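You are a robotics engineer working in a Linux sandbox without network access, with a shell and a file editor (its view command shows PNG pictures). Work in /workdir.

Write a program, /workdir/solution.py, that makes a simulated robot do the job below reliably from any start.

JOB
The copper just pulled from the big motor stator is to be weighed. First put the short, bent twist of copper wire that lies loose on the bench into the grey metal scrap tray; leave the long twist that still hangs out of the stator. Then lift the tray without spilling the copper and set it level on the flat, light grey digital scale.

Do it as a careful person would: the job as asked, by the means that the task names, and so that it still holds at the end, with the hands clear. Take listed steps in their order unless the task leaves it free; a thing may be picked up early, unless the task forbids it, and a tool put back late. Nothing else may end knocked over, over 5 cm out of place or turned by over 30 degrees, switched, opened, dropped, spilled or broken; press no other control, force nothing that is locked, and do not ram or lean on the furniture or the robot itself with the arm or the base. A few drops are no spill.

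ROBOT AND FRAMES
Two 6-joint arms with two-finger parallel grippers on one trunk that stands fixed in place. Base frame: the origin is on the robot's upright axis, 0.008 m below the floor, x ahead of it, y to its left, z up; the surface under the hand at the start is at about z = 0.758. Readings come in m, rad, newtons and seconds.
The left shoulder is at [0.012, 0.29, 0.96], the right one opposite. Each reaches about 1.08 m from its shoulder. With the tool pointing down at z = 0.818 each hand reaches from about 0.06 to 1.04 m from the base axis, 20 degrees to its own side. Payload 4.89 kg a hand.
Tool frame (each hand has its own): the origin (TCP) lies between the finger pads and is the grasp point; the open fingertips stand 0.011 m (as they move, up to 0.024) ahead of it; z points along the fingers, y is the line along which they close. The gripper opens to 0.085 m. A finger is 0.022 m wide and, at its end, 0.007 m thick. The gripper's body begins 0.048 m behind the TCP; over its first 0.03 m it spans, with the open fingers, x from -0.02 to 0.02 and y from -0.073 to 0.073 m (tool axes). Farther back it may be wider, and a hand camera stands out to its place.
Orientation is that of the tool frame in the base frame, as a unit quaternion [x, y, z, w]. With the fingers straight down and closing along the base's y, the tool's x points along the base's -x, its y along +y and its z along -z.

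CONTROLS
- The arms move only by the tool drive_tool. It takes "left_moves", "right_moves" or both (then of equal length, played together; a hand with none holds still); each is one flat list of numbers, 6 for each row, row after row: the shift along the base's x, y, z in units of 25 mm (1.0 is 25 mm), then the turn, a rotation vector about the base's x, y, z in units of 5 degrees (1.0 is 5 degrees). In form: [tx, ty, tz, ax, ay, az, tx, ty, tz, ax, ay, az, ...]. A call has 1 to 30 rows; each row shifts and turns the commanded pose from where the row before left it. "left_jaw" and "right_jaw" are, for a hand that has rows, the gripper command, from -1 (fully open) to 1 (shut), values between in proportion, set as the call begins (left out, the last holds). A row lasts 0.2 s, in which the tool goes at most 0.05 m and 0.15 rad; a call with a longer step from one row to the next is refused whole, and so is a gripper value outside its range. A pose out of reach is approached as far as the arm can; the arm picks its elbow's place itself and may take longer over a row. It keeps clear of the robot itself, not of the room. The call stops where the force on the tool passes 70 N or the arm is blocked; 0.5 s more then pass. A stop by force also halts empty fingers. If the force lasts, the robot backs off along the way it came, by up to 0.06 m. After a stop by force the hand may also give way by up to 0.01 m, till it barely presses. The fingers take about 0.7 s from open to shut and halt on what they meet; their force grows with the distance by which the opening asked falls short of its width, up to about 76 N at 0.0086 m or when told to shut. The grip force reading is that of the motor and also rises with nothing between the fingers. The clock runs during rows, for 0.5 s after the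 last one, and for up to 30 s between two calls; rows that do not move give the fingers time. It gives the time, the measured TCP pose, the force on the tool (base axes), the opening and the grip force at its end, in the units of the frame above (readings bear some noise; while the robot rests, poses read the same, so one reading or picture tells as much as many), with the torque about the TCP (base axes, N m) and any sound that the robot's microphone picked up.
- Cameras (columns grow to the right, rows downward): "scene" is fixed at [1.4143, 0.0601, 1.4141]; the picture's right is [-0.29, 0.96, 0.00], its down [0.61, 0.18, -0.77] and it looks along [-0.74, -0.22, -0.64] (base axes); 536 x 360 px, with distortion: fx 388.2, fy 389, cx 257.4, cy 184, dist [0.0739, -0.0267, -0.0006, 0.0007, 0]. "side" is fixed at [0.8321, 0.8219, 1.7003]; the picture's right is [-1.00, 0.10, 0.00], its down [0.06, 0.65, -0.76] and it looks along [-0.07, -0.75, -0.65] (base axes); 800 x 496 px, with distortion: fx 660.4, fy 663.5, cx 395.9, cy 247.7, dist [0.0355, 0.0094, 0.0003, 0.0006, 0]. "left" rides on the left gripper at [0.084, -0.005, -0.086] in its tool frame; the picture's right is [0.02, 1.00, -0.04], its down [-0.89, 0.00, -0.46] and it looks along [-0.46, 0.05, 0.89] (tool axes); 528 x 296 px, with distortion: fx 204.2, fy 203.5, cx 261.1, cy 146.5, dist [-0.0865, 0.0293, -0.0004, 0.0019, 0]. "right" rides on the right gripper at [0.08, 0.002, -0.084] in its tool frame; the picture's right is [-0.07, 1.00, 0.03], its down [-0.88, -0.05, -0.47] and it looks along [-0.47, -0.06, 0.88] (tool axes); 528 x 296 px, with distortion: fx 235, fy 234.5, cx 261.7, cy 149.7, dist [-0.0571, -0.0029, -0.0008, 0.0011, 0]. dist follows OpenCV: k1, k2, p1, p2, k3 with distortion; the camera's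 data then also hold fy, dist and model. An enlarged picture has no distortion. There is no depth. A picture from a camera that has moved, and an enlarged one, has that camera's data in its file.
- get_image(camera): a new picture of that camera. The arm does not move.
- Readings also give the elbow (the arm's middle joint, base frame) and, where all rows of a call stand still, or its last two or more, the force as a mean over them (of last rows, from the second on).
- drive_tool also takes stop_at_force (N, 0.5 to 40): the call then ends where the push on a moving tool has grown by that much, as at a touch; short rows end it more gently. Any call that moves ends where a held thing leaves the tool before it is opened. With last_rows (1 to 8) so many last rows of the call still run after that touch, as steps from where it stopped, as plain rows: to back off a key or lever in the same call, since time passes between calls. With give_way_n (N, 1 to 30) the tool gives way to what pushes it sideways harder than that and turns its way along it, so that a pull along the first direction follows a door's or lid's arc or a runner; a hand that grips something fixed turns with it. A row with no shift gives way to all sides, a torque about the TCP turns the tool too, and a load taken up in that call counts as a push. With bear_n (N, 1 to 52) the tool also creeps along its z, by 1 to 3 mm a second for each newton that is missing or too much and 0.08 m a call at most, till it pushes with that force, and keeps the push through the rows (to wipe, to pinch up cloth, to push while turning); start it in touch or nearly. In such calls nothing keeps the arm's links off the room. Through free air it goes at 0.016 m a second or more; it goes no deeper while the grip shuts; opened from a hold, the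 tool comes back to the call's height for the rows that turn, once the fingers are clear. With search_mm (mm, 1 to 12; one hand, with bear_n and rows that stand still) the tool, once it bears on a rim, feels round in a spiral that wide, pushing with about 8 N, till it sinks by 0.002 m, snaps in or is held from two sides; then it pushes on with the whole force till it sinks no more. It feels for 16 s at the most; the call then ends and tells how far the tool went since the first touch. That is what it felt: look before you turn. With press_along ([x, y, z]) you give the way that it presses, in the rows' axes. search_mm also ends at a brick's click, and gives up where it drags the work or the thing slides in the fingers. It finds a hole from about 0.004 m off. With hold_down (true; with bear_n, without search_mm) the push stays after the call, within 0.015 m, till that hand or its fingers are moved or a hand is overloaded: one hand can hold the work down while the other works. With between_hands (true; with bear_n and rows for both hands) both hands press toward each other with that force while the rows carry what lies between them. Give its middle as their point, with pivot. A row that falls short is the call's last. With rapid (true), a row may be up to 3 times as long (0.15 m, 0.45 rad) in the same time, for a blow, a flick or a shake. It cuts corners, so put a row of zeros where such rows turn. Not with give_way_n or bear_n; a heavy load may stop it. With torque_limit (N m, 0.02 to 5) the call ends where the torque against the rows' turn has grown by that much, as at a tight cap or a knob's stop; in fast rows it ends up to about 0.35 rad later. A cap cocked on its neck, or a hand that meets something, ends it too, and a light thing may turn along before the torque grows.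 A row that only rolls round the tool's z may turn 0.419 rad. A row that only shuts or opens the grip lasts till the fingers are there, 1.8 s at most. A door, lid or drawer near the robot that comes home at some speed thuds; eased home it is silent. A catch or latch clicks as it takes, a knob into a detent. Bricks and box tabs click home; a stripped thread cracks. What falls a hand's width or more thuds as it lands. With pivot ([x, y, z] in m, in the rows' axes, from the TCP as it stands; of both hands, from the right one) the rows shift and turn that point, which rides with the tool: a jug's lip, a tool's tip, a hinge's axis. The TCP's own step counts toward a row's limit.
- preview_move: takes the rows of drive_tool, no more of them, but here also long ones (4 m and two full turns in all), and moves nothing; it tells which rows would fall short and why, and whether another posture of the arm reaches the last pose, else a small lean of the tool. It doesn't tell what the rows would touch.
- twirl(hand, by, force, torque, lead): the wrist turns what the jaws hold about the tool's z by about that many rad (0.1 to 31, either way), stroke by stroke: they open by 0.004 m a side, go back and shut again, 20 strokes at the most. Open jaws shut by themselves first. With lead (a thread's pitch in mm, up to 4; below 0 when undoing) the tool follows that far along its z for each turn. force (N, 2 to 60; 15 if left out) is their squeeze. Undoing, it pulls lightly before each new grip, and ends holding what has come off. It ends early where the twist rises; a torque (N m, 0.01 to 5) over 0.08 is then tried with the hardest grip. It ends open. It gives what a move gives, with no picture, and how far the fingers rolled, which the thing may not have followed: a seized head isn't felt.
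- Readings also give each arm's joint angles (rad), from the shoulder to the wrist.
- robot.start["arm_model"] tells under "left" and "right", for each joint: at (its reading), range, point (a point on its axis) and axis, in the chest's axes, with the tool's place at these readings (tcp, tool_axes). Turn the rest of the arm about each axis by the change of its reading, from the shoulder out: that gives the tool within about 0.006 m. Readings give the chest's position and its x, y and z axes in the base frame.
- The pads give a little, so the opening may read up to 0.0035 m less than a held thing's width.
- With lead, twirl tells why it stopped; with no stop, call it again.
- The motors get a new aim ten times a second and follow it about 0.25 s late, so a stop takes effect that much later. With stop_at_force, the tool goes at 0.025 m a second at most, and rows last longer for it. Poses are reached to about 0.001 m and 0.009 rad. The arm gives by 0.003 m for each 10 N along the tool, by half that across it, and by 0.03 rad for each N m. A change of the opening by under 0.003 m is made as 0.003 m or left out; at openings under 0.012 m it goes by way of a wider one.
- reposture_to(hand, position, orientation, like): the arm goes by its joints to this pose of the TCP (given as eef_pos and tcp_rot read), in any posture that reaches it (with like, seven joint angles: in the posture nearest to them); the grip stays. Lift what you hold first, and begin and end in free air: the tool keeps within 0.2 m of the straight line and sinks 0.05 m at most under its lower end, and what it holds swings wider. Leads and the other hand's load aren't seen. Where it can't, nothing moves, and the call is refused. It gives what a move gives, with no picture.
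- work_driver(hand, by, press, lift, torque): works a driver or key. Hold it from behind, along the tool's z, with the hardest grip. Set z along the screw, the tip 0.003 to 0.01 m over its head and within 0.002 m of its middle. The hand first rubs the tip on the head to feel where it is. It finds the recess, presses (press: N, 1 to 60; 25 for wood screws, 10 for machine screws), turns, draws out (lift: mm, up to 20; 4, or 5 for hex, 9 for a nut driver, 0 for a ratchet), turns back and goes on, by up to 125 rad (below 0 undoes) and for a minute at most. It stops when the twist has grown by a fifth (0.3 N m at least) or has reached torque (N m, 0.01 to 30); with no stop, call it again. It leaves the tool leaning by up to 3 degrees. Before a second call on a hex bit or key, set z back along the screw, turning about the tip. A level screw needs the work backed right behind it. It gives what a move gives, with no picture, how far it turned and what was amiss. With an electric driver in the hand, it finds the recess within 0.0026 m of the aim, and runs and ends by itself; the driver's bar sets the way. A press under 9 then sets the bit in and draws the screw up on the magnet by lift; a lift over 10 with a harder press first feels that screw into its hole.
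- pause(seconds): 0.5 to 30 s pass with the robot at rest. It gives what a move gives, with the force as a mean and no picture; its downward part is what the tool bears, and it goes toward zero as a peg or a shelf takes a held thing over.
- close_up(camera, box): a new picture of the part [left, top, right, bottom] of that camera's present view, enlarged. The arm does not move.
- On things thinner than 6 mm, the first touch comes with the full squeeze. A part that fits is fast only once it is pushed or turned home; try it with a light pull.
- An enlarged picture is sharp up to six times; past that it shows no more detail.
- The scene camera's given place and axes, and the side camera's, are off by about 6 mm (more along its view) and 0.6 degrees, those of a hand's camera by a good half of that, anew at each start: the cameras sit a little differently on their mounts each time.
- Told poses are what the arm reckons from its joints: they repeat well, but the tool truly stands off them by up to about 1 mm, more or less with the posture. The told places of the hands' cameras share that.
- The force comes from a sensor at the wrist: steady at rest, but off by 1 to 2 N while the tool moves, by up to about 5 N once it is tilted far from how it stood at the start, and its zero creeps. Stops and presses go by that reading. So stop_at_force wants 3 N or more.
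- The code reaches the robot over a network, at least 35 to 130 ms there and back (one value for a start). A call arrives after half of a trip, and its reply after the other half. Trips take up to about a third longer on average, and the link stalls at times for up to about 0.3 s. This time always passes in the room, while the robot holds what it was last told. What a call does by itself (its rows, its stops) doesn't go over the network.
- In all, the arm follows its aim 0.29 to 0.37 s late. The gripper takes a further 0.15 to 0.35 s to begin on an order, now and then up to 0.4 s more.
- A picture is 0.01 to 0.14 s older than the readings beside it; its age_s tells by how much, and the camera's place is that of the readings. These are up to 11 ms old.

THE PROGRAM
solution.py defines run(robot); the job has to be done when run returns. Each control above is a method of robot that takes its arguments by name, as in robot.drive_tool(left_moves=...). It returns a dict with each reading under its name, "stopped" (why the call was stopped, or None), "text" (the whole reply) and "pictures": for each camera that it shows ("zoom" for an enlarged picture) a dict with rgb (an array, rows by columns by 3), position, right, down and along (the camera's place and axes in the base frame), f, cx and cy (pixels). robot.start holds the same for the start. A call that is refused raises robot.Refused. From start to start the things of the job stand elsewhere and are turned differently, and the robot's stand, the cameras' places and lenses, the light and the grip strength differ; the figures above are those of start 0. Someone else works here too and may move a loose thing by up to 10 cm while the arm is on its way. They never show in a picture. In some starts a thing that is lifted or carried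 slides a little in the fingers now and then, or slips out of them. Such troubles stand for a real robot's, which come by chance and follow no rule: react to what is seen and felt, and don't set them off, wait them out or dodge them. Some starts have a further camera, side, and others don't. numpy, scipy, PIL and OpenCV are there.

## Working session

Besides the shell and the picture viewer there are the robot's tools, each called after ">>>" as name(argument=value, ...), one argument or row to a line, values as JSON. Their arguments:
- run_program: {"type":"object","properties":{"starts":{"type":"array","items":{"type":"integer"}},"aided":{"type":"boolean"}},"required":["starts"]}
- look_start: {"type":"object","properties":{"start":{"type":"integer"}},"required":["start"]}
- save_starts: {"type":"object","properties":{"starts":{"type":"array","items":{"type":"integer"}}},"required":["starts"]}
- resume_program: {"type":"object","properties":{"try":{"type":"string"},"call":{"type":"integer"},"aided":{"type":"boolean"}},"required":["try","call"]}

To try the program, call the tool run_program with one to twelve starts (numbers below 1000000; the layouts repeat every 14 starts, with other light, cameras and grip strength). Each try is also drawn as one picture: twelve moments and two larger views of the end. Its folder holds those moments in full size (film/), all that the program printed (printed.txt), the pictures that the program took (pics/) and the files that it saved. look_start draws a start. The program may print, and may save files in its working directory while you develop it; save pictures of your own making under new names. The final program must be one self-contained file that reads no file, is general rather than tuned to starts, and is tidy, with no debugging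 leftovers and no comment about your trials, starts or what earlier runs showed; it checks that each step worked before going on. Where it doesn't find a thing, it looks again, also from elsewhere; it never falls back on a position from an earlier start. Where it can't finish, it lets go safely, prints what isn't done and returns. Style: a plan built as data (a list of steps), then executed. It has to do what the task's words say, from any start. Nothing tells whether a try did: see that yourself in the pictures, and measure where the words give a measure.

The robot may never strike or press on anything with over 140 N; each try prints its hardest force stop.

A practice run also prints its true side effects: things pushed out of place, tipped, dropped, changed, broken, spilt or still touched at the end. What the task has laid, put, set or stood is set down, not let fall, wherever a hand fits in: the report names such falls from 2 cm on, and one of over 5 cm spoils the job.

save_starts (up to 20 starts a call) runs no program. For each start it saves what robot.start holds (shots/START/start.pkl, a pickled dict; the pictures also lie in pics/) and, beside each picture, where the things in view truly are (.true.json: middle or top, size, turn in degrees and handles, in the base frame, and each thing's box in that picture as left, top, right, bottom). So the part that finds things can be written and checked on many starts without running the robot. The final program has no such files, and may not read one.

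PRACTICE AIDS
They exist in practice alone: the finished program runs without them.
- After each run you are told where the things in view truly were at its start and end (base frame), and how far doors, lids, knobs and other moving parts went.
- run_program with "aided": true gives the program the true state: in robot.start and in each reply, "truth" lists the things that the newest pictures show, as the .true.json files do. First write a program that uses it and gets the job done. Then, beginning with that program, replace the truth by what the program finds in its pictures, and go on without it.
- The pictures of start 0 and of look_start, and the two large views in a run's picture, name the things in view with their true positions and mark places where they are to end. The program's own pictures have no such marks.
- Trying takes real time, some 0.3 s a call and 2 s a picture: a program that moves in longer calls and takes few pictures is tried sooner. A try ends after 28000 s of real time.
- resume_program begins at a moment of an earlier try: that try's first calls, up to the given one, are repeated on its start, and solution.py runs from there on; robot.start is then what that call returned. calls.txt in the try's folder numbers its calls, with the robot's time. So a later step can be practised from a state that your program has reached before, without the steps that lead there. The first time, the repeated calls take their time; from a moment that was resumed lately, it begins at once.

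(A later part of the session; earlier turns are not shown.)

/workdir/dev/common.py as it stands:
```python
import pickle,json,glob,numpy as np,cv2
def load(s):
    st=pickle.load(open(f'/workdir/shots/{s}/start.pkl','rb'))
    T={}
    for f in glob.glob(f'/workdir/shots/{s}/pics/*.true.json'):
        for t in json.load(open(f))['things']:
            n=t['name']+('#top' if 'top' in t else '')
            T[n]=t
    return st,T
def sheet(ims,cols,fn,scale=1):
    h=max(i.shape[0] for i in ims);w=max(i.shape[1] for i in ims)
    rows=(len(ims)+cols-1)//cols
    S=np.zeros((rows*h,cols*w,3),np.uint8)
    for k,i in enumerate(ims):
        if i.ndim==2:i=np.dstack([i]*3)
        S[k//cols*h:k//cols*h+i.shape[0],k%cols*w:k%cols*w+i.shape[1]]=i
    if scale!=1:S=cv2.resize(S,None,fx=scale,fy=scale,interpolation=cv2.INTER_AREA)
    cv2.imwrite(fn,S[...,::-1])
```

View /workdir/dev/scene.png

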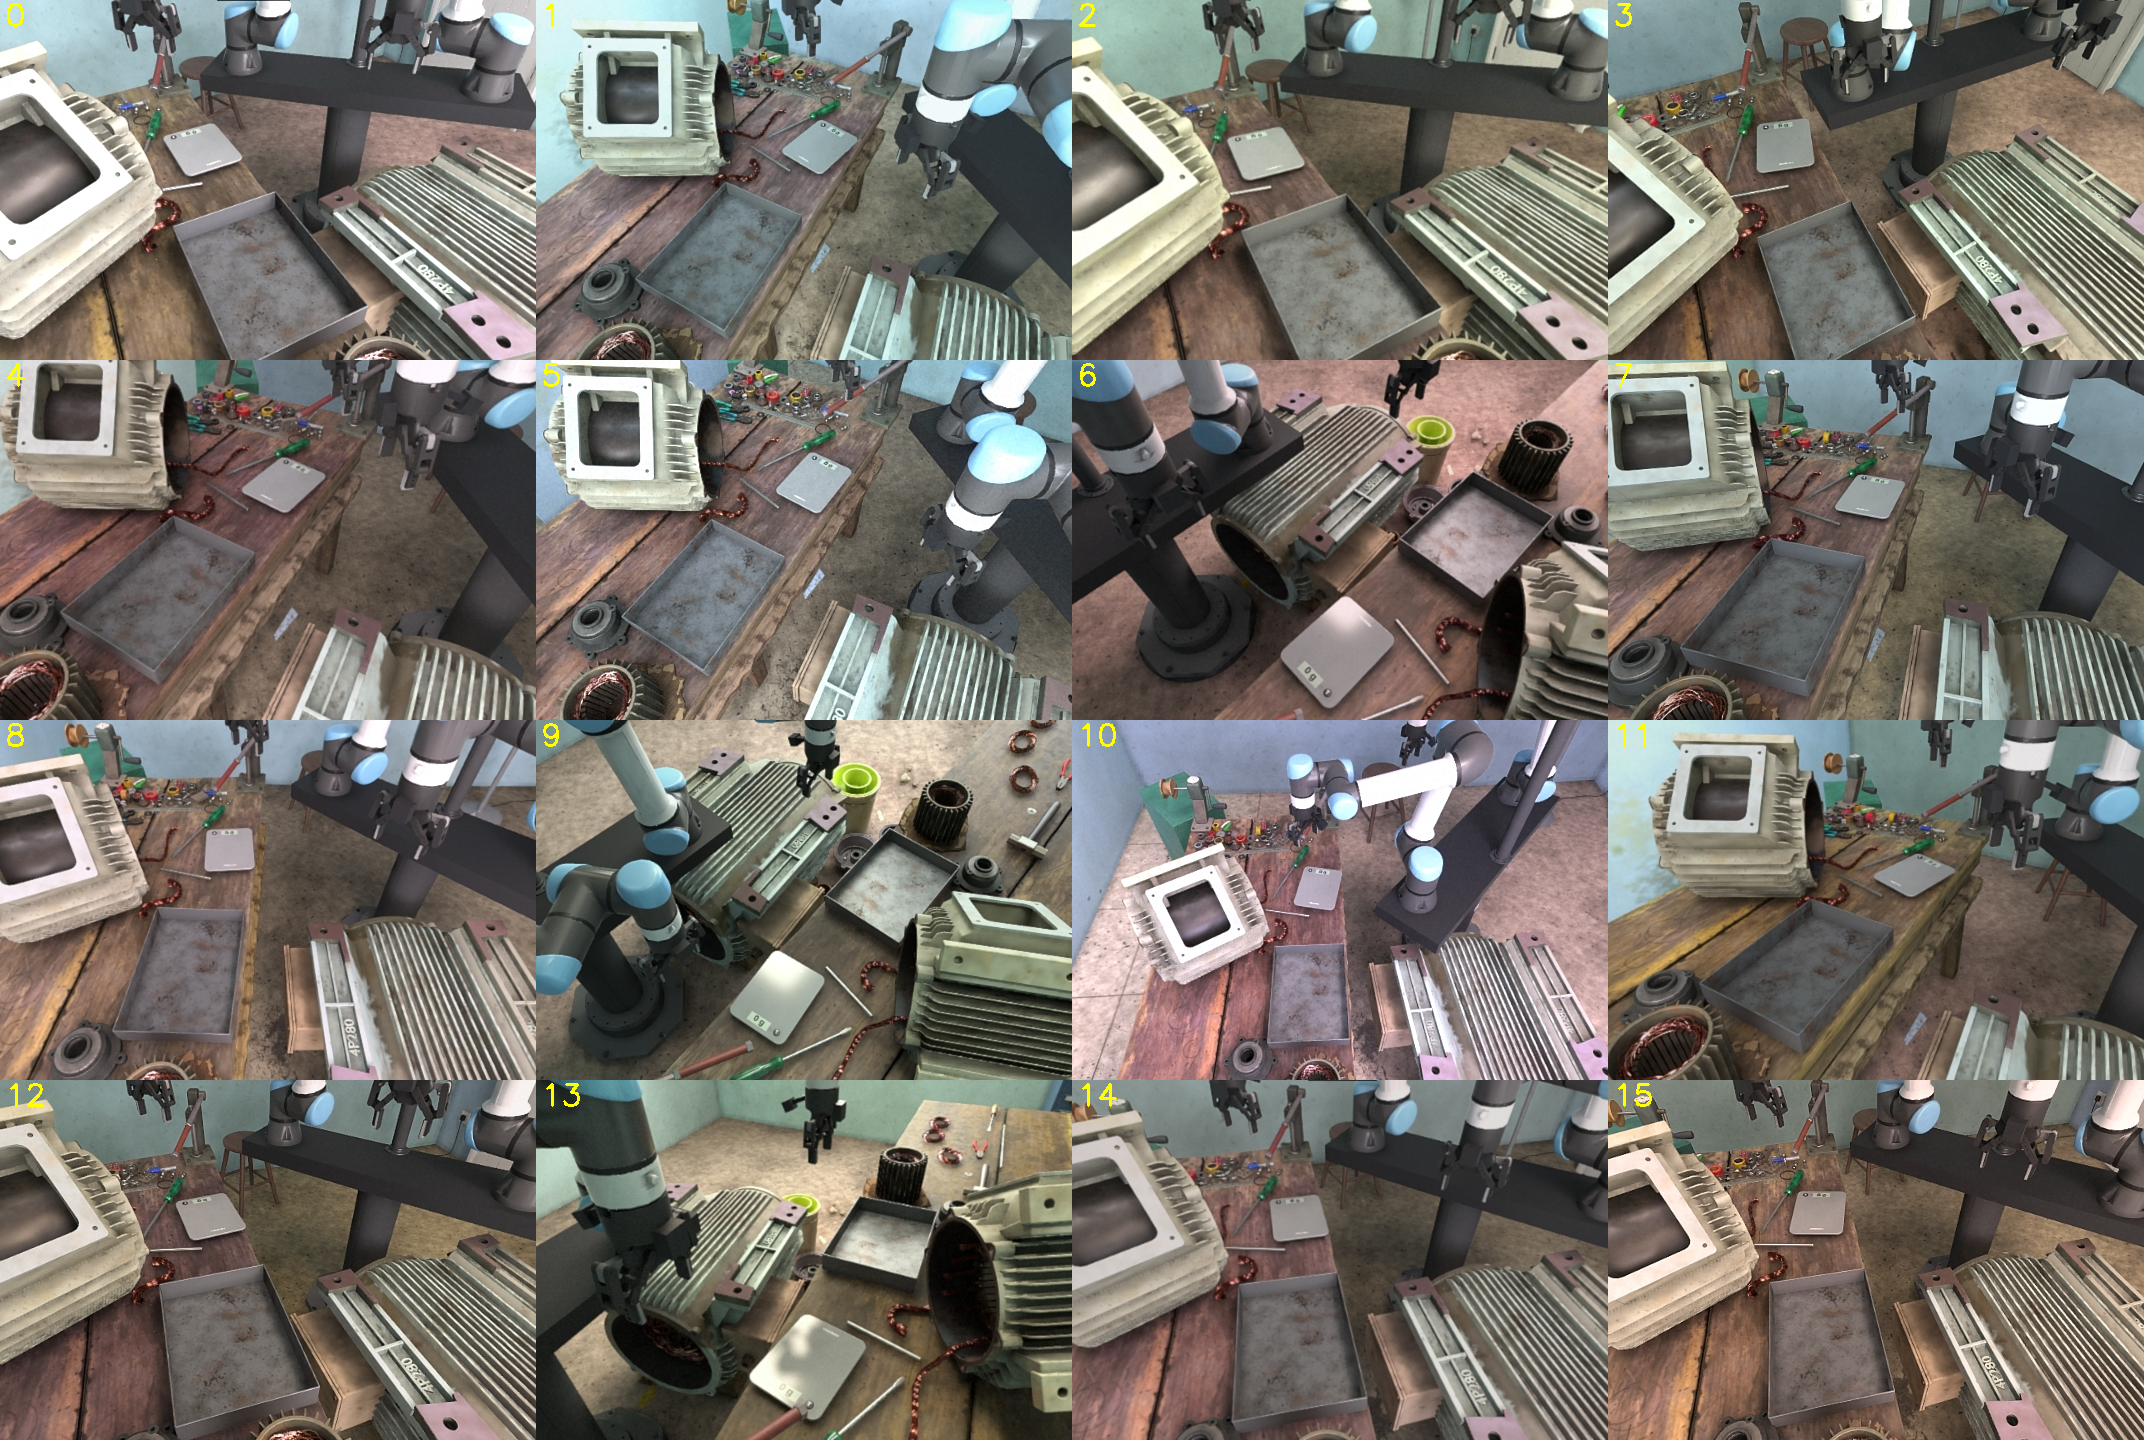

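View /workdir/dev/right.png

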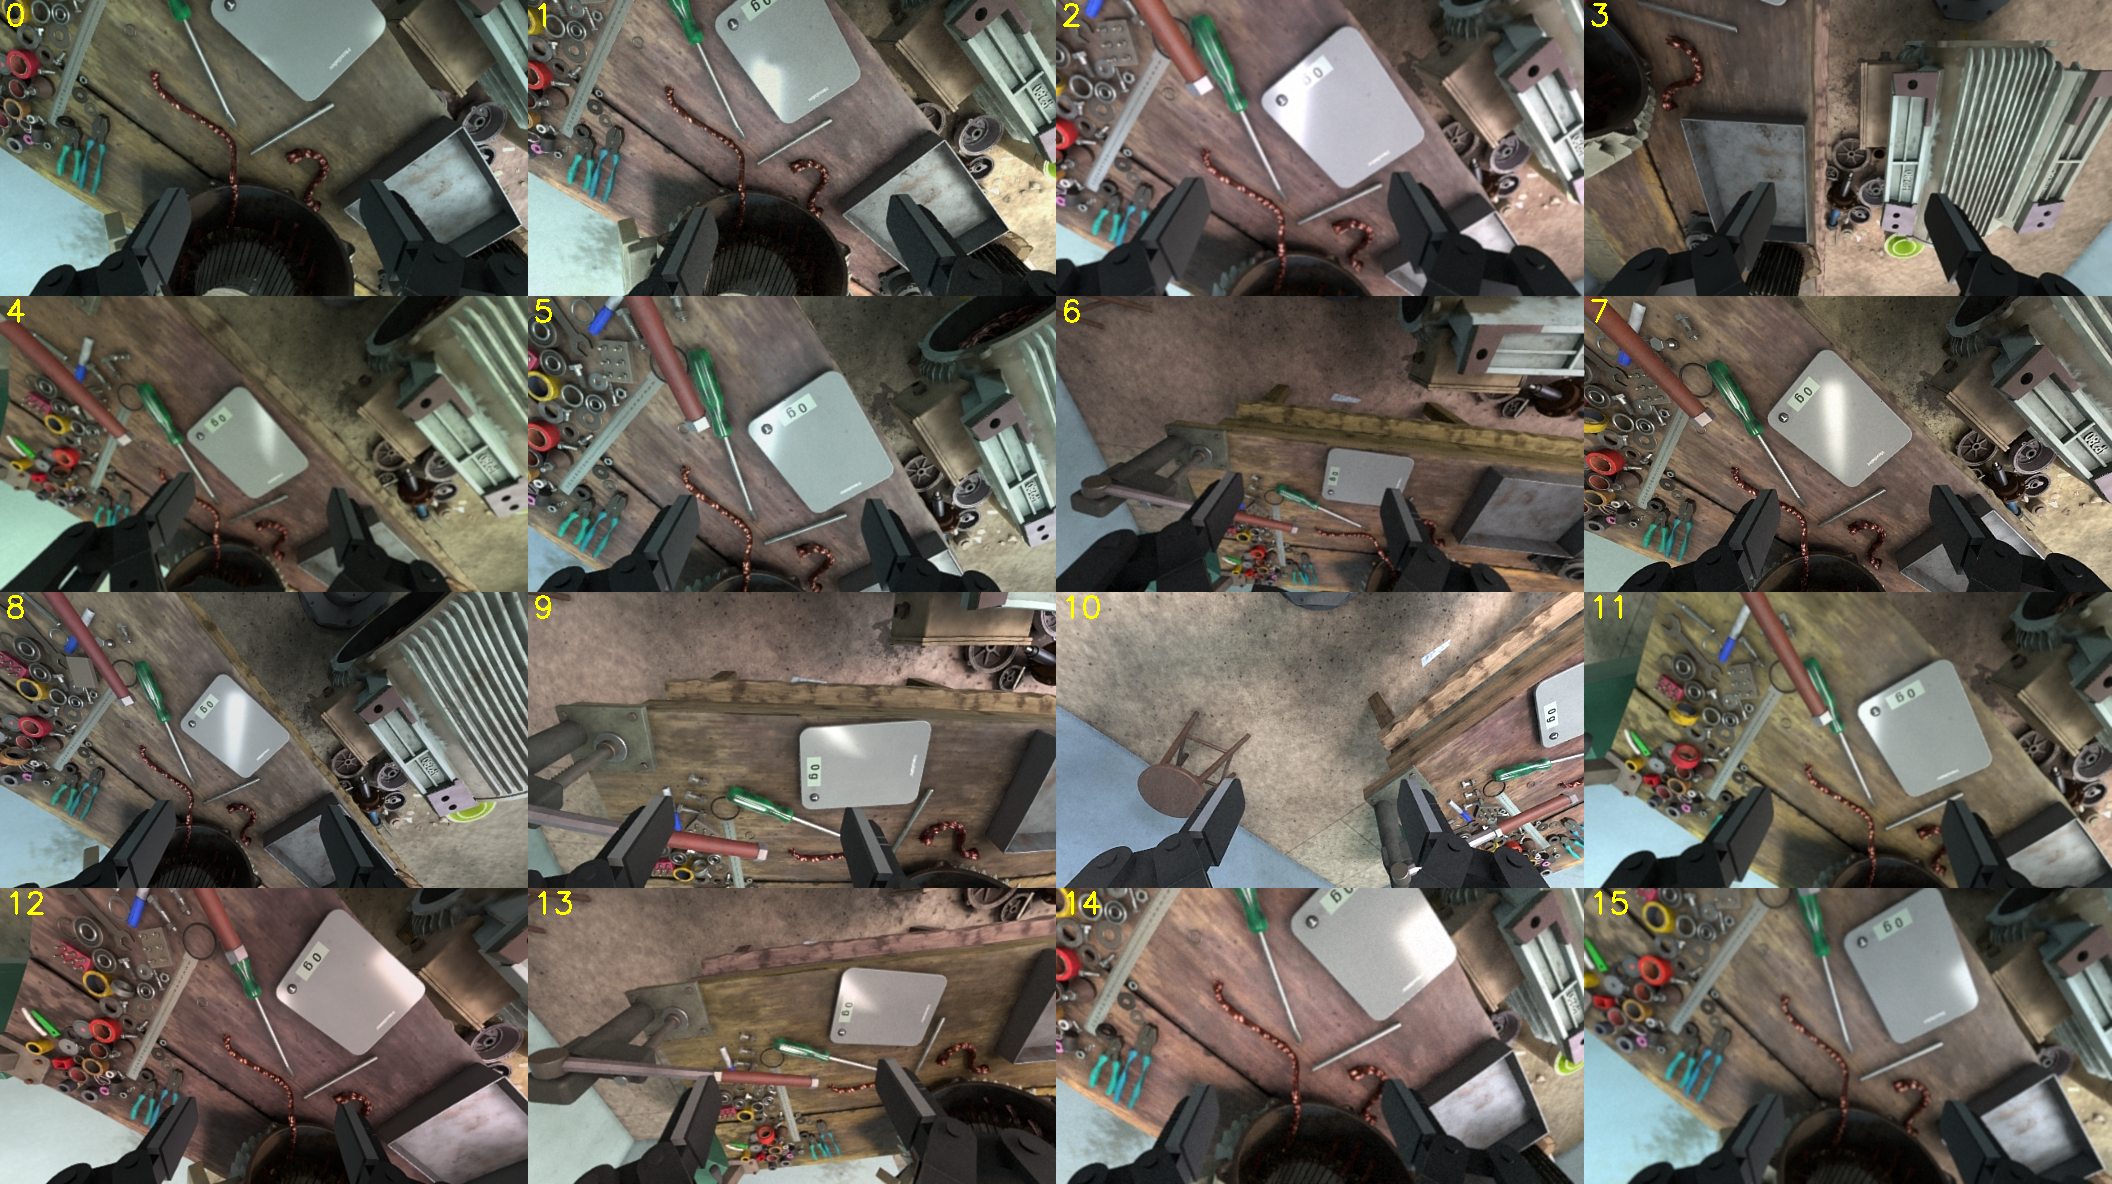

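View /workdir/dev/side.png

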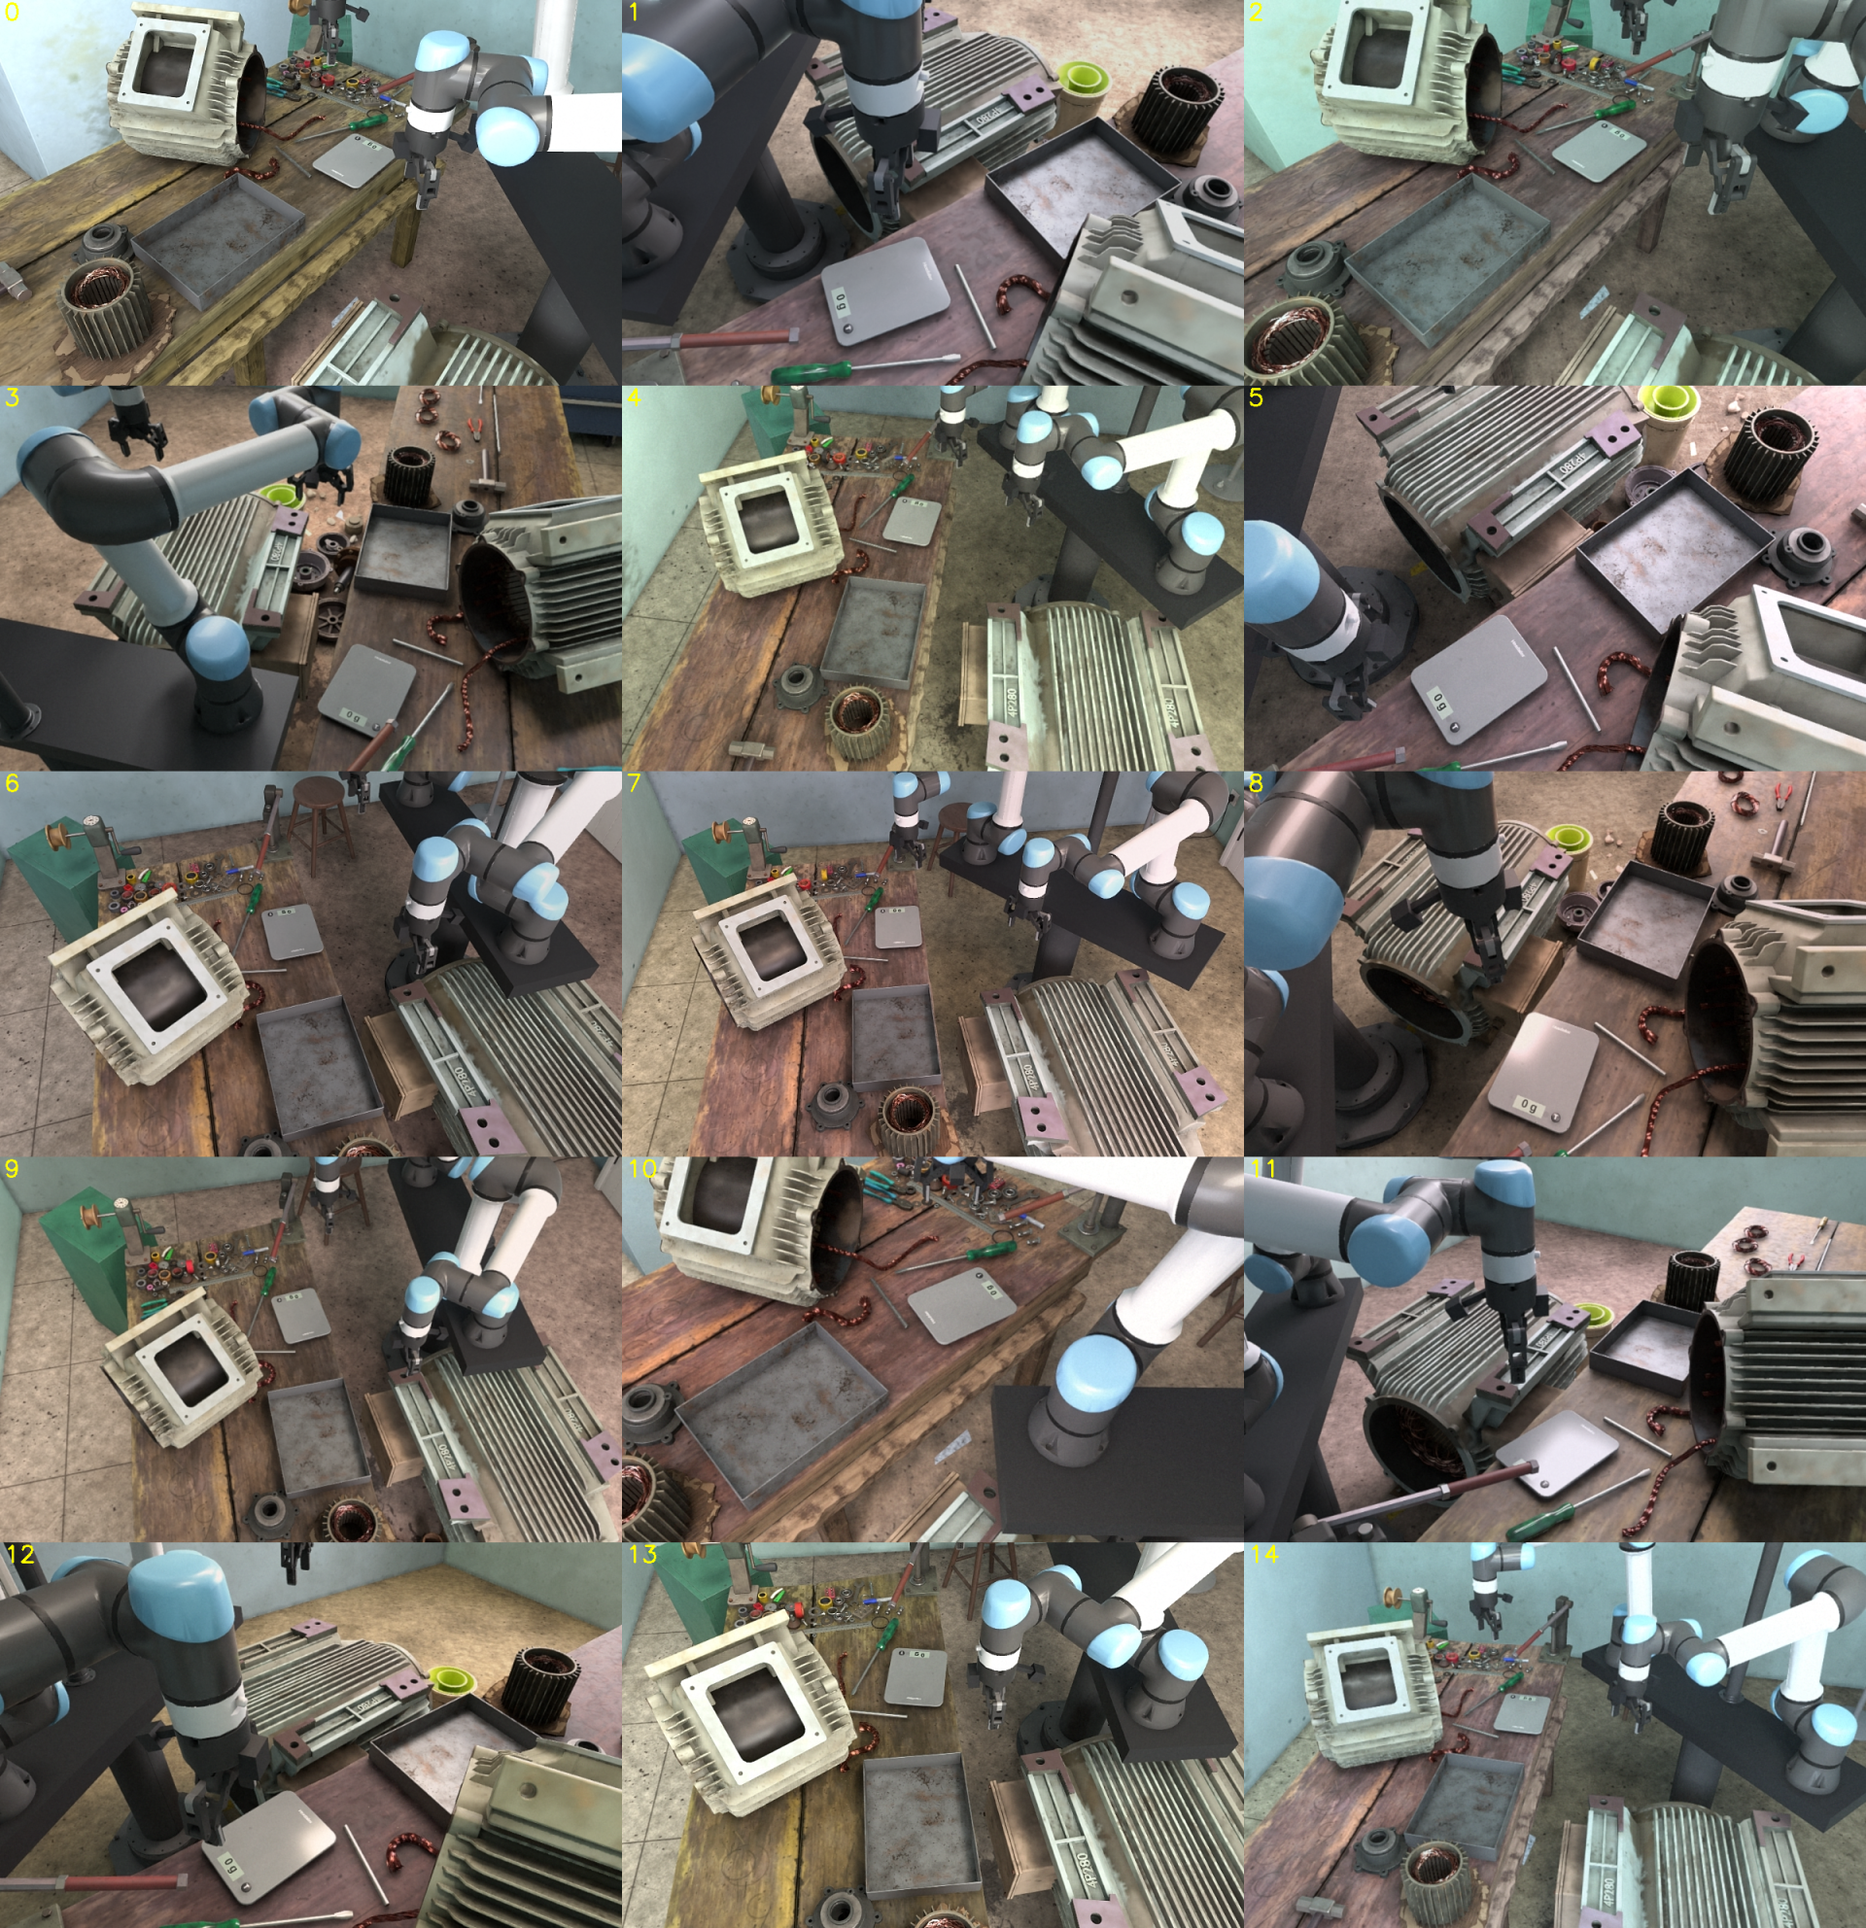

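```bash
cd /workdir; cat > dev/lib0.py <<'E'
import numpy as np, cv2, pickle
from scipy.spatial.transform import Rotation as Rot
def unit(v): v=np.asarray(v,float); return v/np.linalg.norm(v)
def frame(z,x):
    z=unit(z); x=np.asarray(x,float); x=unit(x-z*(x@z)); return np.column_stack([x,np.cross(z,x),z])
def Rz(a): return Rot.from_rotvec([0,0,a]).as_matrix()
class Hand:
    def __init__(s,robot,name): s.r=robot; s.n=name; s.last=robot.start
    @property
    def p(s): return np.array(s.last[s.n+'_eef_pos'])
    @property
    def R(s): return Rot.from_quat(s.last[s.n+'_tcp_rot']).as_matrix()
    def show(s,tag):
        l=s.last;n=s.n
        print(tag,'t',l['time'],l[n+'_eef_pos'],l[n+'_tcp_rot'],'F',l[n+'_wrist_force'],'M',l[n+'_moment'],'w',l[n+'_gripper_width'],l[n+'_grasp_force'],'STOP',l['stopped'])
    def rows(s,p,R,step=0.04,turn=0.12):
        d=np.asarray(p)-s.p; w=np.zeros(3) if R is None else Rot.from_matrix(R@s.R.T).as_rotvec()
        n=int(max(1,np.ceil(np.linalg.norm(d)/step),np.ceil(np.linalg.norm(w)/turn)))
        return [list(np.r_[d/n/0.025,np.degrees(w)/n/5])]*n
    def go(s,p,R=None,step=0.04,turn=0.12,jaw=None,tag='',**k):
        rows=s.rows(p,R,step,turn)
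        if jaw is not None:k[s.n+'_jaw']=jaw
        for i in range(0,len(rows),30):
            s.last=s.r.drive_tool(**{s.n+'_moves':[float(x) for r in rows[i:i+30] for x in r]},**k)
            if s.last['stopped']:break
        s.show(tag)
    def jaw(s,j,n=1):
        s.last=s.r.drive_tool(**{s.n+'_moves':[0.]*6*n,s.n+'_jaw':j}); s.show('jaw')
def truth(rep):
    T={}
    t=rep['truth']
    if isinstance(t,dict): t=t.get('things',t)
    for x in t: T[x['name']+('#top' if 'top' in x else '')]=x
    return T
E
cp dev/lib0.py solution.py; cat >> solution.py <<'E'
def run(robot):
    print(robot.start.keys()); print(str(robot.start['truth'])[:300])
    T=truth(robot.start)
    h=Hand(robot,'right')
    pv=robot.preview_move(right_moves=[8.,16,-10,0,0,0, 8,0,0,0,0,0]); print(pv)
    pv=robot.preview_move(right_moves=[-20.,0,-10,0,0,0]); print(pv)
    pv=robot.preview_move(right_moves=[1.,0,-1,0,0,0]); print(pv)
    n=np.array([-0.951,0.309,0])
    g=np.array([0.848,-0.342,0.766])
    a=np.radians(20)
    z=-n*np.sin(a)+np.array([0,0,-np.cos(a)])
    R=frame(z,n)
    h.go(g-z*0.25,R,tag='above'); print(h.last['text'],h.last.keys(),h.last['pictures'].keys())
    r=robot.get_image(camera='right'); print(r['text'],r.keys())
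    h.go(g-z*0.1,R,tag='above2')
    r=robot.get_image(camera='right')
    r=robot.close_up(camera='right',box=[150,40,380,280]); print(r['text'],{k:(v if k!='rgb' else v.shape) for k,v in r['pictures']['zoom'].items()})
    r=robot.get_image(camera='side')
    r=robot.close_up(camera='scene',box=[150,110,260,190]); print(r['text'],{k:(v if k!='rgb' else v.shape) for k,v in r['pictures']['zoom'].items()})
    r=robot.close_up(camera='scene',box=[0,0,536,360]); print(r['text'],{k:(v if k!='rgb' else v.shape) for k,v in r['pictures']['zoom'].items()})
    r=robot.close_up(camera='side',box=[160,280,300,410])
E
```

```text
(no output)
```

>>> run_program(
  starts=[0],
  aided=true,
)

```text
start 0: the program ran to its end; ended at 4 s after 12 calls; force stops 0; side effects: none; picture: runs/002_start0/film.png
truly, at the start (base frame, m): pulled copper coil middle [0.865, -0.352, 0.766]; copper scrap tray top [0.955, -0.086, 0.76], turned -137.0 degrees; copper scrap tray middle [0.955, -0.086, 0.785], turned -137.0 degrees; scrap scale pan top [0.585, -0.365, 0.776], turned -46.0 degrees; scrap scale middle [0.572, -0.378, 0.767], turned -46.0 degrees; scrap scale tare button middle [0.549, -0.477, 0.777], slid to -0.0 (shut 0.0, open 0.002); steel bar middle [0.758, -0.395, 0.763], turned -59.0 degrees; half drawn copper coil middle [0.819, -0.542, 0.793]; flat screwdriver middle [0.591, -0.542, 0.77], turned 16.0 degrees; burnt copper coil middle [1.041, -0.484, 1.017]; burnt copper coil middle [1.023, -0.559, 1.004]; 21 mm shim ring middle [0.568, -0.647, 0.759], turned -93.0 degrees; burnt copper coil middle [1.001, -0.602, 0.955]; motor stator middle [1.031, -0.526, 0.967], turned -108.0 degrees; burnt copper coil middle [1.053, -0.433, 0.981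]; press lever middle [0.316, -0.603, 0.937], turned to -0.0 degrees (shut 0.0, open 100.0)
truly, at the end (base frame, m): pulled copper coil middle [0.865, -0.352, 0.766]; copper scrap tray top [0.955, -0.086, 0.76], turned -137.0 degrees; copper scrap tray middle [0.955, -0.086, 0.785], turned -137.0 degrees; scrap scale pan top [0.585, -0.365, 0.776], turned -46.0 degrees; steel bar middle [0.758, -0.395, 0.763], turned -59.0 degrees; half drawn copper coil middle [0.819, -0.542, 0.793]; burnt copper coil middle [1.051, -0.43, 0.85]; burnt copper coil middle [1.06, -0.41, 0.881]; scrap scale middle [0.572, -0.378, 0.767], turned -46.0 degrees; burnt copper coil middle [1.051, -0.464, 0.828]; motor stator middle [1.031, -0.526, 0.967], turned -108.0 degrees; scrap scale tare button middle [0.549, -0.477, 0.777], slid to -0.0 (shut 0.0, open 0.002); burnt copper coil middle [1.012, -0.604, 0.881]; burnt copper coil middle [1.001, -0.602, 0.955]; flat screwdriver middle [0.591, -0.542, 0.77], turned 16.0 degrees; 21 mm shim ring middle [0.568, -0.647, 0.759], turned -93.0 degrees
truly, parts that move: scrap scale tare button slides from 0 (shut) to 2 (open) mm: -0 at the start, -0 to -0 on the way, -0 at the end; press lever turns from 0 (shut) to 100 (open) degrees: -0 at the start, -0 to -0 on the way, -0 at the end
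}
above t 1.9 [0.7665, -0.3153, 1.001] [0.155, 0.972, -0.027, 0.172] F [0.1, 0.2, -1.2] M [-0.01, -0.09, -0.04] w 0.0852 0.0 STOP None
time: 1.9
left_eef_pos: [0.5523, 0.097, 1.0621]
left_tcp_rot: [0.0, 1.0, 0.0, 0.0]
left_wrist_force: [0.5, -0.2, -0.3]
left_moment: [0.02, 0.06, 0.0]
left_gripper_width: 0.0852
left_grasp_force: 0.1
left_joint angles: [0.351, 0.209, 0.0, 1.546, 1.754, 1.571, 0.351]
left_elbow: [0.1401, 0.3829, 1.3761]
right_eef_pos: [0.7665, -0.3153, 1.001]
right_tcp_rot: [0.155, 0.972, -0.027, 0.172]
right_wrist_force: [0.1, 0.2, -1.2]
right_moment: [-0.01, -0.09, -0.04]
right_gripper_width: 0.0852
right_grasp_force: 0.0
right_joint angles: [-0.007, 0.415, 0.0, 1.559, 2.309, 1.674, 0.291]
right_elbow: [0.231, -0.414, 1.3491]
right joints allow a turn about the tool's z of: [2.618, -3.316]
chest position: [0.0, -0.0001, 0.9599]
chest axes: [[1.0, 0.0001, 0.0], [-0.0001, 1.0, 0.0001], [0.0, -0.0001, 1.0]] dict_keys(['stopped', 'text', 'time', 'left_eef_pos', 'left_tcp_rot', 'left_wrist_force', 'left_moment', 'left_gripper_width', 'left_grasp_force', 'left_joint angles', 'left_elbow', 'right_eef_pos', 'right_tcp_rot', 'right_wrist_force', 'right_moment', 'right_gripper_width', 'right_grasp_force', 'right_joint angles', 'right_elbow', "right joints allow a turn about the tool's z of", 'chest position', 'chest axes', 'truth', 'pictures']) dict_keys([])
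taken dict_keys(['stopped', 'text', 'taken', 'truth', 'pictures'])
above2 t 3.5 [0.8155, -0.3313, 0.8598] [0.155, 0.972, -0.026, 0.173] F [-1.1, 0.2, -0.6] M [-0.02, -0.22, -0.01] w 0.0852 0.0 STOP None
1.19 times; it has an f, cx and cy of its own {'position': array([ 0.717 , -0.2988,  0.9097]), 'right': array([ 0.3838,  0.9234, -0.0028]), 'down': array([ 0.6152, -0.2535,  0.7465]), 'along': array([ 0.6885, -0.2882, -0.6654]), 'f': 280.0, 'cx': 260.0, 'cy': 134.6, 'age_s': 0.024, 'rgb': (296, 528, 3)}
4.49 times; it has an f, cx and cy of its own {'position': array([1.4143, 0.0601, 1.4141]), 'right': array([-0.2869,  0.958 ,  0.    ]), 'down': array([ 0.6096,  0.1826, -0.7714]), 'along': array([-0.739 , -0.2213, -0.6364]), 'f': 1742.2, 'cx': 501.9, 'cy': 330.4, 'age_s': 0.018, 'rgb': (357, 536, 3)}
1.01 times; it has an f, cx and cy of its own {'position': array([1.4143, 0.0601, 1.4141]), 'right': array([-0.2869,  0.958 ,  0.    ]), 'down': array([ 0.6096,  0.1826, -0.7714]), 'along': array([-0.739 , -0.2213, -0.6364]), 'f': 391.8, 'cx': 262.3, 'cy': 182.2, 'age_s': 0.035, 'rgb': (357, 536, 3)}
```

```bash
cd /workdir/runs/002_start0; ls . pics film; head -c 2500 printed.txt; cat calls.txt | cut -c1-200; cd /workdir/dev; python3 -c "
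from common import *
f=sorted(glob.glob('/workdir/runs/002_start0/pics/*.png'));f=[x for x in f if '000_' not in x];print(f)
sheet([cv2.resize(cv2.imread(x)[...,::-1],(800,470)) for x in f if x!=f[5]],2,'a.png')"
```

```text
.:
calls.txt
film
film.png
pics
printed.txt
solution.py

film:
00_0s.png
01_0s.png
02_0s.png
03_0s.png
04_0s.png
05_0s.png
06_4s.png
07_4s.png
08_4s.png
09_4s.png
10_4s.png
11_4s.png

pics:
000_left.json
000_left.png
000_right.json
000_right.png
000_scene.json
000_scene.png
000_side.json
000_side.png
005_right.json
005_right.png
007_right.json
007_right.png
008_zoom.json
008_zoom.png
009_side.json
009_side.png
010_zoom.json
010_zoom.png
011_zoom.json
011_zoom.png
012_zoom.json
012_zoom.png
dict_keys(['stopped', 'text', 'time', 'left_eef_pos', 'left_tcp_rot', 'left_wrist_force', 'left_moment', 'left_gripper_width', 'left_grasp_force', 'left_joint angles', 'left_elbow', 'right_eef_pos', 'right_tcp_rot', 'right_wrist_force', 'right_moment', 'right_gripper_width', 'right_grasp_force', 'right_joint angles', 'right_elbow', 'chest position', 'chest axes', 'truth', 'pictures', 'arm_model'])
[{'name': 'pulled copper coil', 'centre': [0.865, -0.352, 0.766], 'corners': [[0.948, -0.332, 0.766], [0.948, -0.332, 0.766], [0.812, -0.343, 0.766], [0.82, -0.4, 0.766]], 'top_z': 0.766}, {'name': 'copper scrap tray', 'top': [0.955, -0.086, 0.76], 'size': [0.328, 0.238], 'yaw': -137.0}, {'name': 'c
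{'stopped': None, 'text': 'right hand would fall short: row 2 (row 2: joint 3 at its end (1 is at the shoulder); short by 0.167 m and 0.0 rad; no clear posture reaches the last pose from here)', 'right hand would fall short': 'row 2 (row 2: joint 3 at its end (1 is at the shoulder); short by 0.167 m and 0.0 rad; no clear posture reaches the last pose from here)', 'truth': [{'name': 'pulled copper coil', 'centre': [0.865, -0.352, 0.766], 'corners': [[0.948, -0.332, 0.766], [0.948, -0.332, 0.766], [0.812, -0.343, 0.766], [0.82, -0.4, 0.766]], 'top_z': 0.766}, {'name': 'copper scrap tray', 'top': [0.955, -0.086, 0.76], 'size': [0.328, 0.238], 'yaw': -137.0}, {'name': 'copper scrap tray', 'centre': [0.955, -0.086, 0.785], 'size': [0.343, 0.253, 0.055], 'yaw': -137.0, 'tilt': 0, 'foot_top_z': [0.758, 0.813]}, {'name': 'scrap scale pan', 'top': [0.585, -0.365, 0.776], 'size': [0.146, 0.14], 'yaw': -46.0}, {'name': 'scrap scale', 'centre': [0.572, -0.378, 0.767], 'size': [0.17, 0.22, 0.018], 'yaw': -46.0, 'tilt': 0, 'foot_top_z': [0.758, 0.776]}, {'name': 'scrap scale tare button', 'centre': [0.549, -0.477, 0.777], 'handles': [[0.549, -0.477, 0.778]], 'moves': 'slides', 'axis': [0.0, 0.0, -1.0], 'now': -0.0, 'shut_open': [0.0, 0.002]}, {'name': 'steel bar', 'centre': [0.758, -0.395, 0.763], 'size': [0.18, 0.011, 0.01], 'yaw': -59.0, 'tilt': 0, 'foot_top_z': [0.758, 0.768]}, {'name': 'half drawn copper coil', 'centre': [0.819, -0.542, 0.793], 'corners': [[1.024, -0.552, 0.83], [1.024, -0.552, 0.83], [0.635, -0.621, 0.762], [0.635, -0.621, 0.762]], 'top_z': 0.83}, {'name': 'flat screwdriver', 'centre': [0.591, -0.542, 0.77], 'size': [0.324, 0.03, 0.03], 'yaw': 16.0, 'tilt': 2, 'foot_top_z': [0.748, 0.791]}, {'name': 'burnt copper coil', 'centre': [1.041, -0.484, 1.017], 'corne1 0.1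 s preview_move
2 0.1 s preview_move
3 0.1 s preview_move
4 1.9 s drive_tool
5 2.0 s get_image
6 3.5 s drive_tool
7 3.5 s get_image
8 3.5 s close_up
9 3.6 s get_image
10 3.6 s close_up
11 3.7 s close_up
12 3.8 s close_up
['/workdir/runs/002_start0/pics/005_right.png', '/workdir/runs/002_start0/pics/007_right.png', '/workdir/runs/002_start0/pics/008_zoom.png', '/workdir/runs/002_start0/pics/009_side.png', '/workdir/runs/002_start0/pics/010_zoom.png', '/workdir/runs/002_start0/pics/011_zoom.png', '/workdir/runs/002_start0/pics/012_zoom.png']
```

View /workdir/dev/a.png

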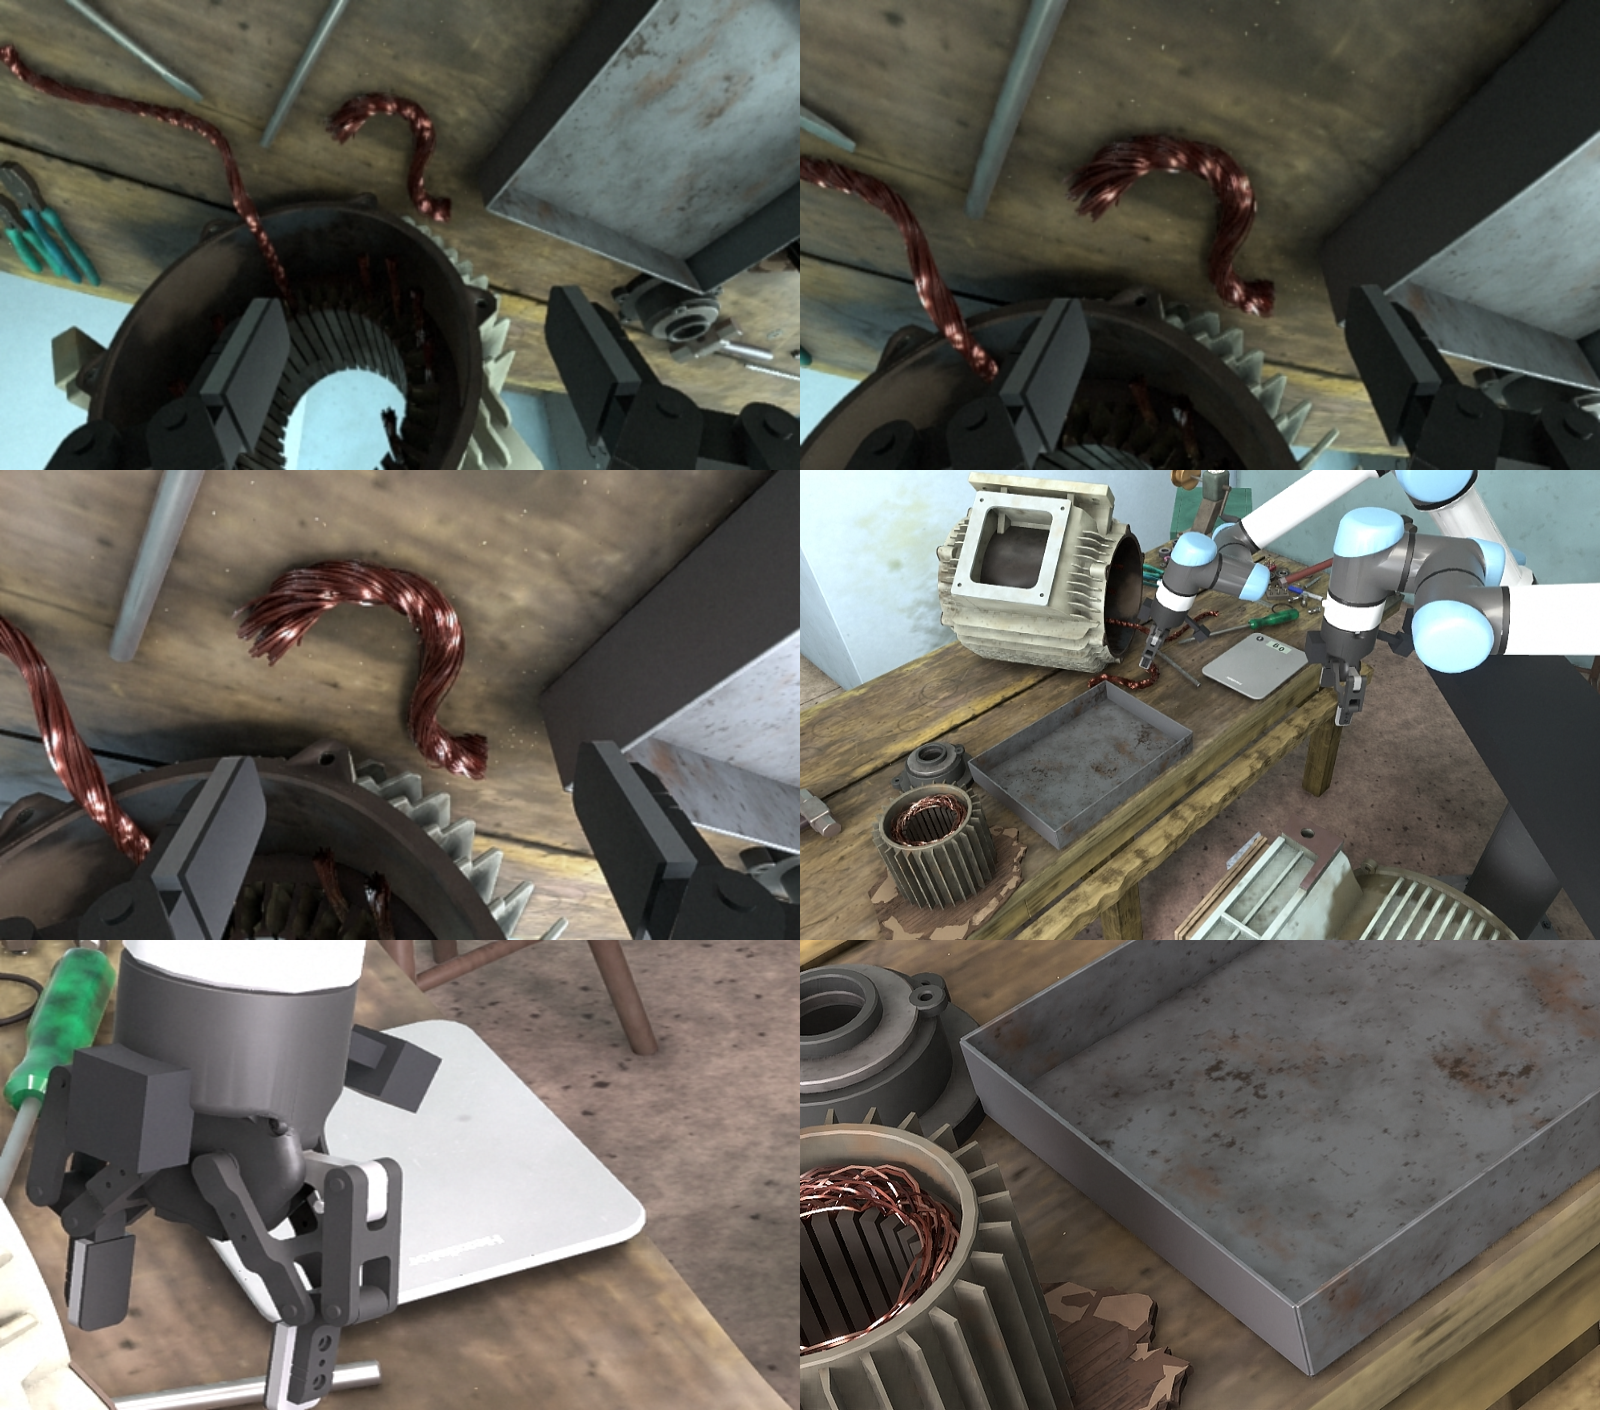

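```bash
cd /workdir; grep -o "'text': '[^']*'" runs/002_start0/printed.txt; cp dev/lib0.py solution.py; cat >> solution.py <<'E'
def run(robot):
    T=truth(robot.start)
    h=Hand(robot,'right')
    n=np.array([-0.951,0.309,0]); Z=np.array([0,0,1.])
    g=np.array([0.862,-0.338,0.766])
    a=np.radians(20)
    z=-n*np.sin(a)+np.array([0,0,-np.cos(a)])
    R=frame(z,[-1,-0.1,0])
    h.go(g-z*0.25,R,tag='above',jaw=0.0)
    h.go(g-z*0.07,R,tag='above2')
    robot.close_up(camera='right',box=[0,0,528,296])
    h.go(g+z*0.0,R,tag='down',stop_at_force=5)
    h.go(h.p+Z*0.003,R,tag='up')
    robot.close_up(camera='right',box=[0,0,528,296])
    h.jaw(0.8,5)
    robot.close_up(camera='right',box=[0,0,528,296])
    h.go(h.p+n*0.02+Z*0.02,R,step=0.01,tag='lift')
    h.go(h.p+n*0.06+Z*0.07,R,step=0.02,tag='lift')
    h.last=robot.pause(seconds=1);h.show('hold')
    robot.close_up(camera='right',box=[0,0,528,296])
    c=np.array([0.955,-0.086,0.758]); u=np.array([-0.731,-0.682,0]); v=np.array([0.682,-0.731,0])
    q=c+u*0.03-v*0.0;q[2]=h.p[2]
    h.go(q,R,tag='over')
    h.go(q-Z*0.1,R,tag='down',stop_at_force=4)
    h.jaw(0.0,4)
    h.go(h.p+Z*0.1,R,tag='up')
    robot.close_up(camera='right',box=[0,0,528,296])
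    fl=np.radians(6); up=Z*np.cos(fl)-v*np.sin(fl)
    t=np.radians(10); z=-(up*np.cos(t)+u*np.sin(t))
    R=frame(z,u)
    g=c-v*0.1225+Z*0.032
    h.go(g-z*0.09,R,tag='overwall')
    robot.close_up(camera='right',box=[0,0,528,296])
    h.go(g,R,tag='wall',stop_at_force=8)
    h.last=robot.pause(seconds=1);h.show('zero')
    h.jaw(1,5)
    robot.close_up(camera='right',box=[0,0,528,296])
    h.go(h.p+Z*0.05,None,step=0.01,tag='lift')
    for i in range(2):
        h.last=robot.pause(seconds=2);h.show('hold')
        print(truth(robot.get_image(camera='side'))['copper scrap tray'])
    robot.close_up(camera='right',box=[0,0,528,296])
    h.go(h.p-v*0.05,None,step=0.02,tag='out')
    h.go(h.p+u*0.45,None,step=0.02,tag='along')
    print(truth(robot.get_image(camera='side'))['copper scrap tray'])
    for i in range(9):
        h.go(h.p-Z*0.004,None,tag='down')
    h.jaw(0.3,5)
    h.go(h.p-z*0.1,None,tag='away')
    r=robot.get_image(camera='side');print(truth(r)['copper scrap tray'])
E
```

```text
'text': 'right hand would fall short: row 2 (row 2: joint 3 at its end (1 is at the shoulder); short by 0.167 m and 0.0 rad; no clear posture reaches the last pose from here)'
'text': 'every row is in reach'
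```

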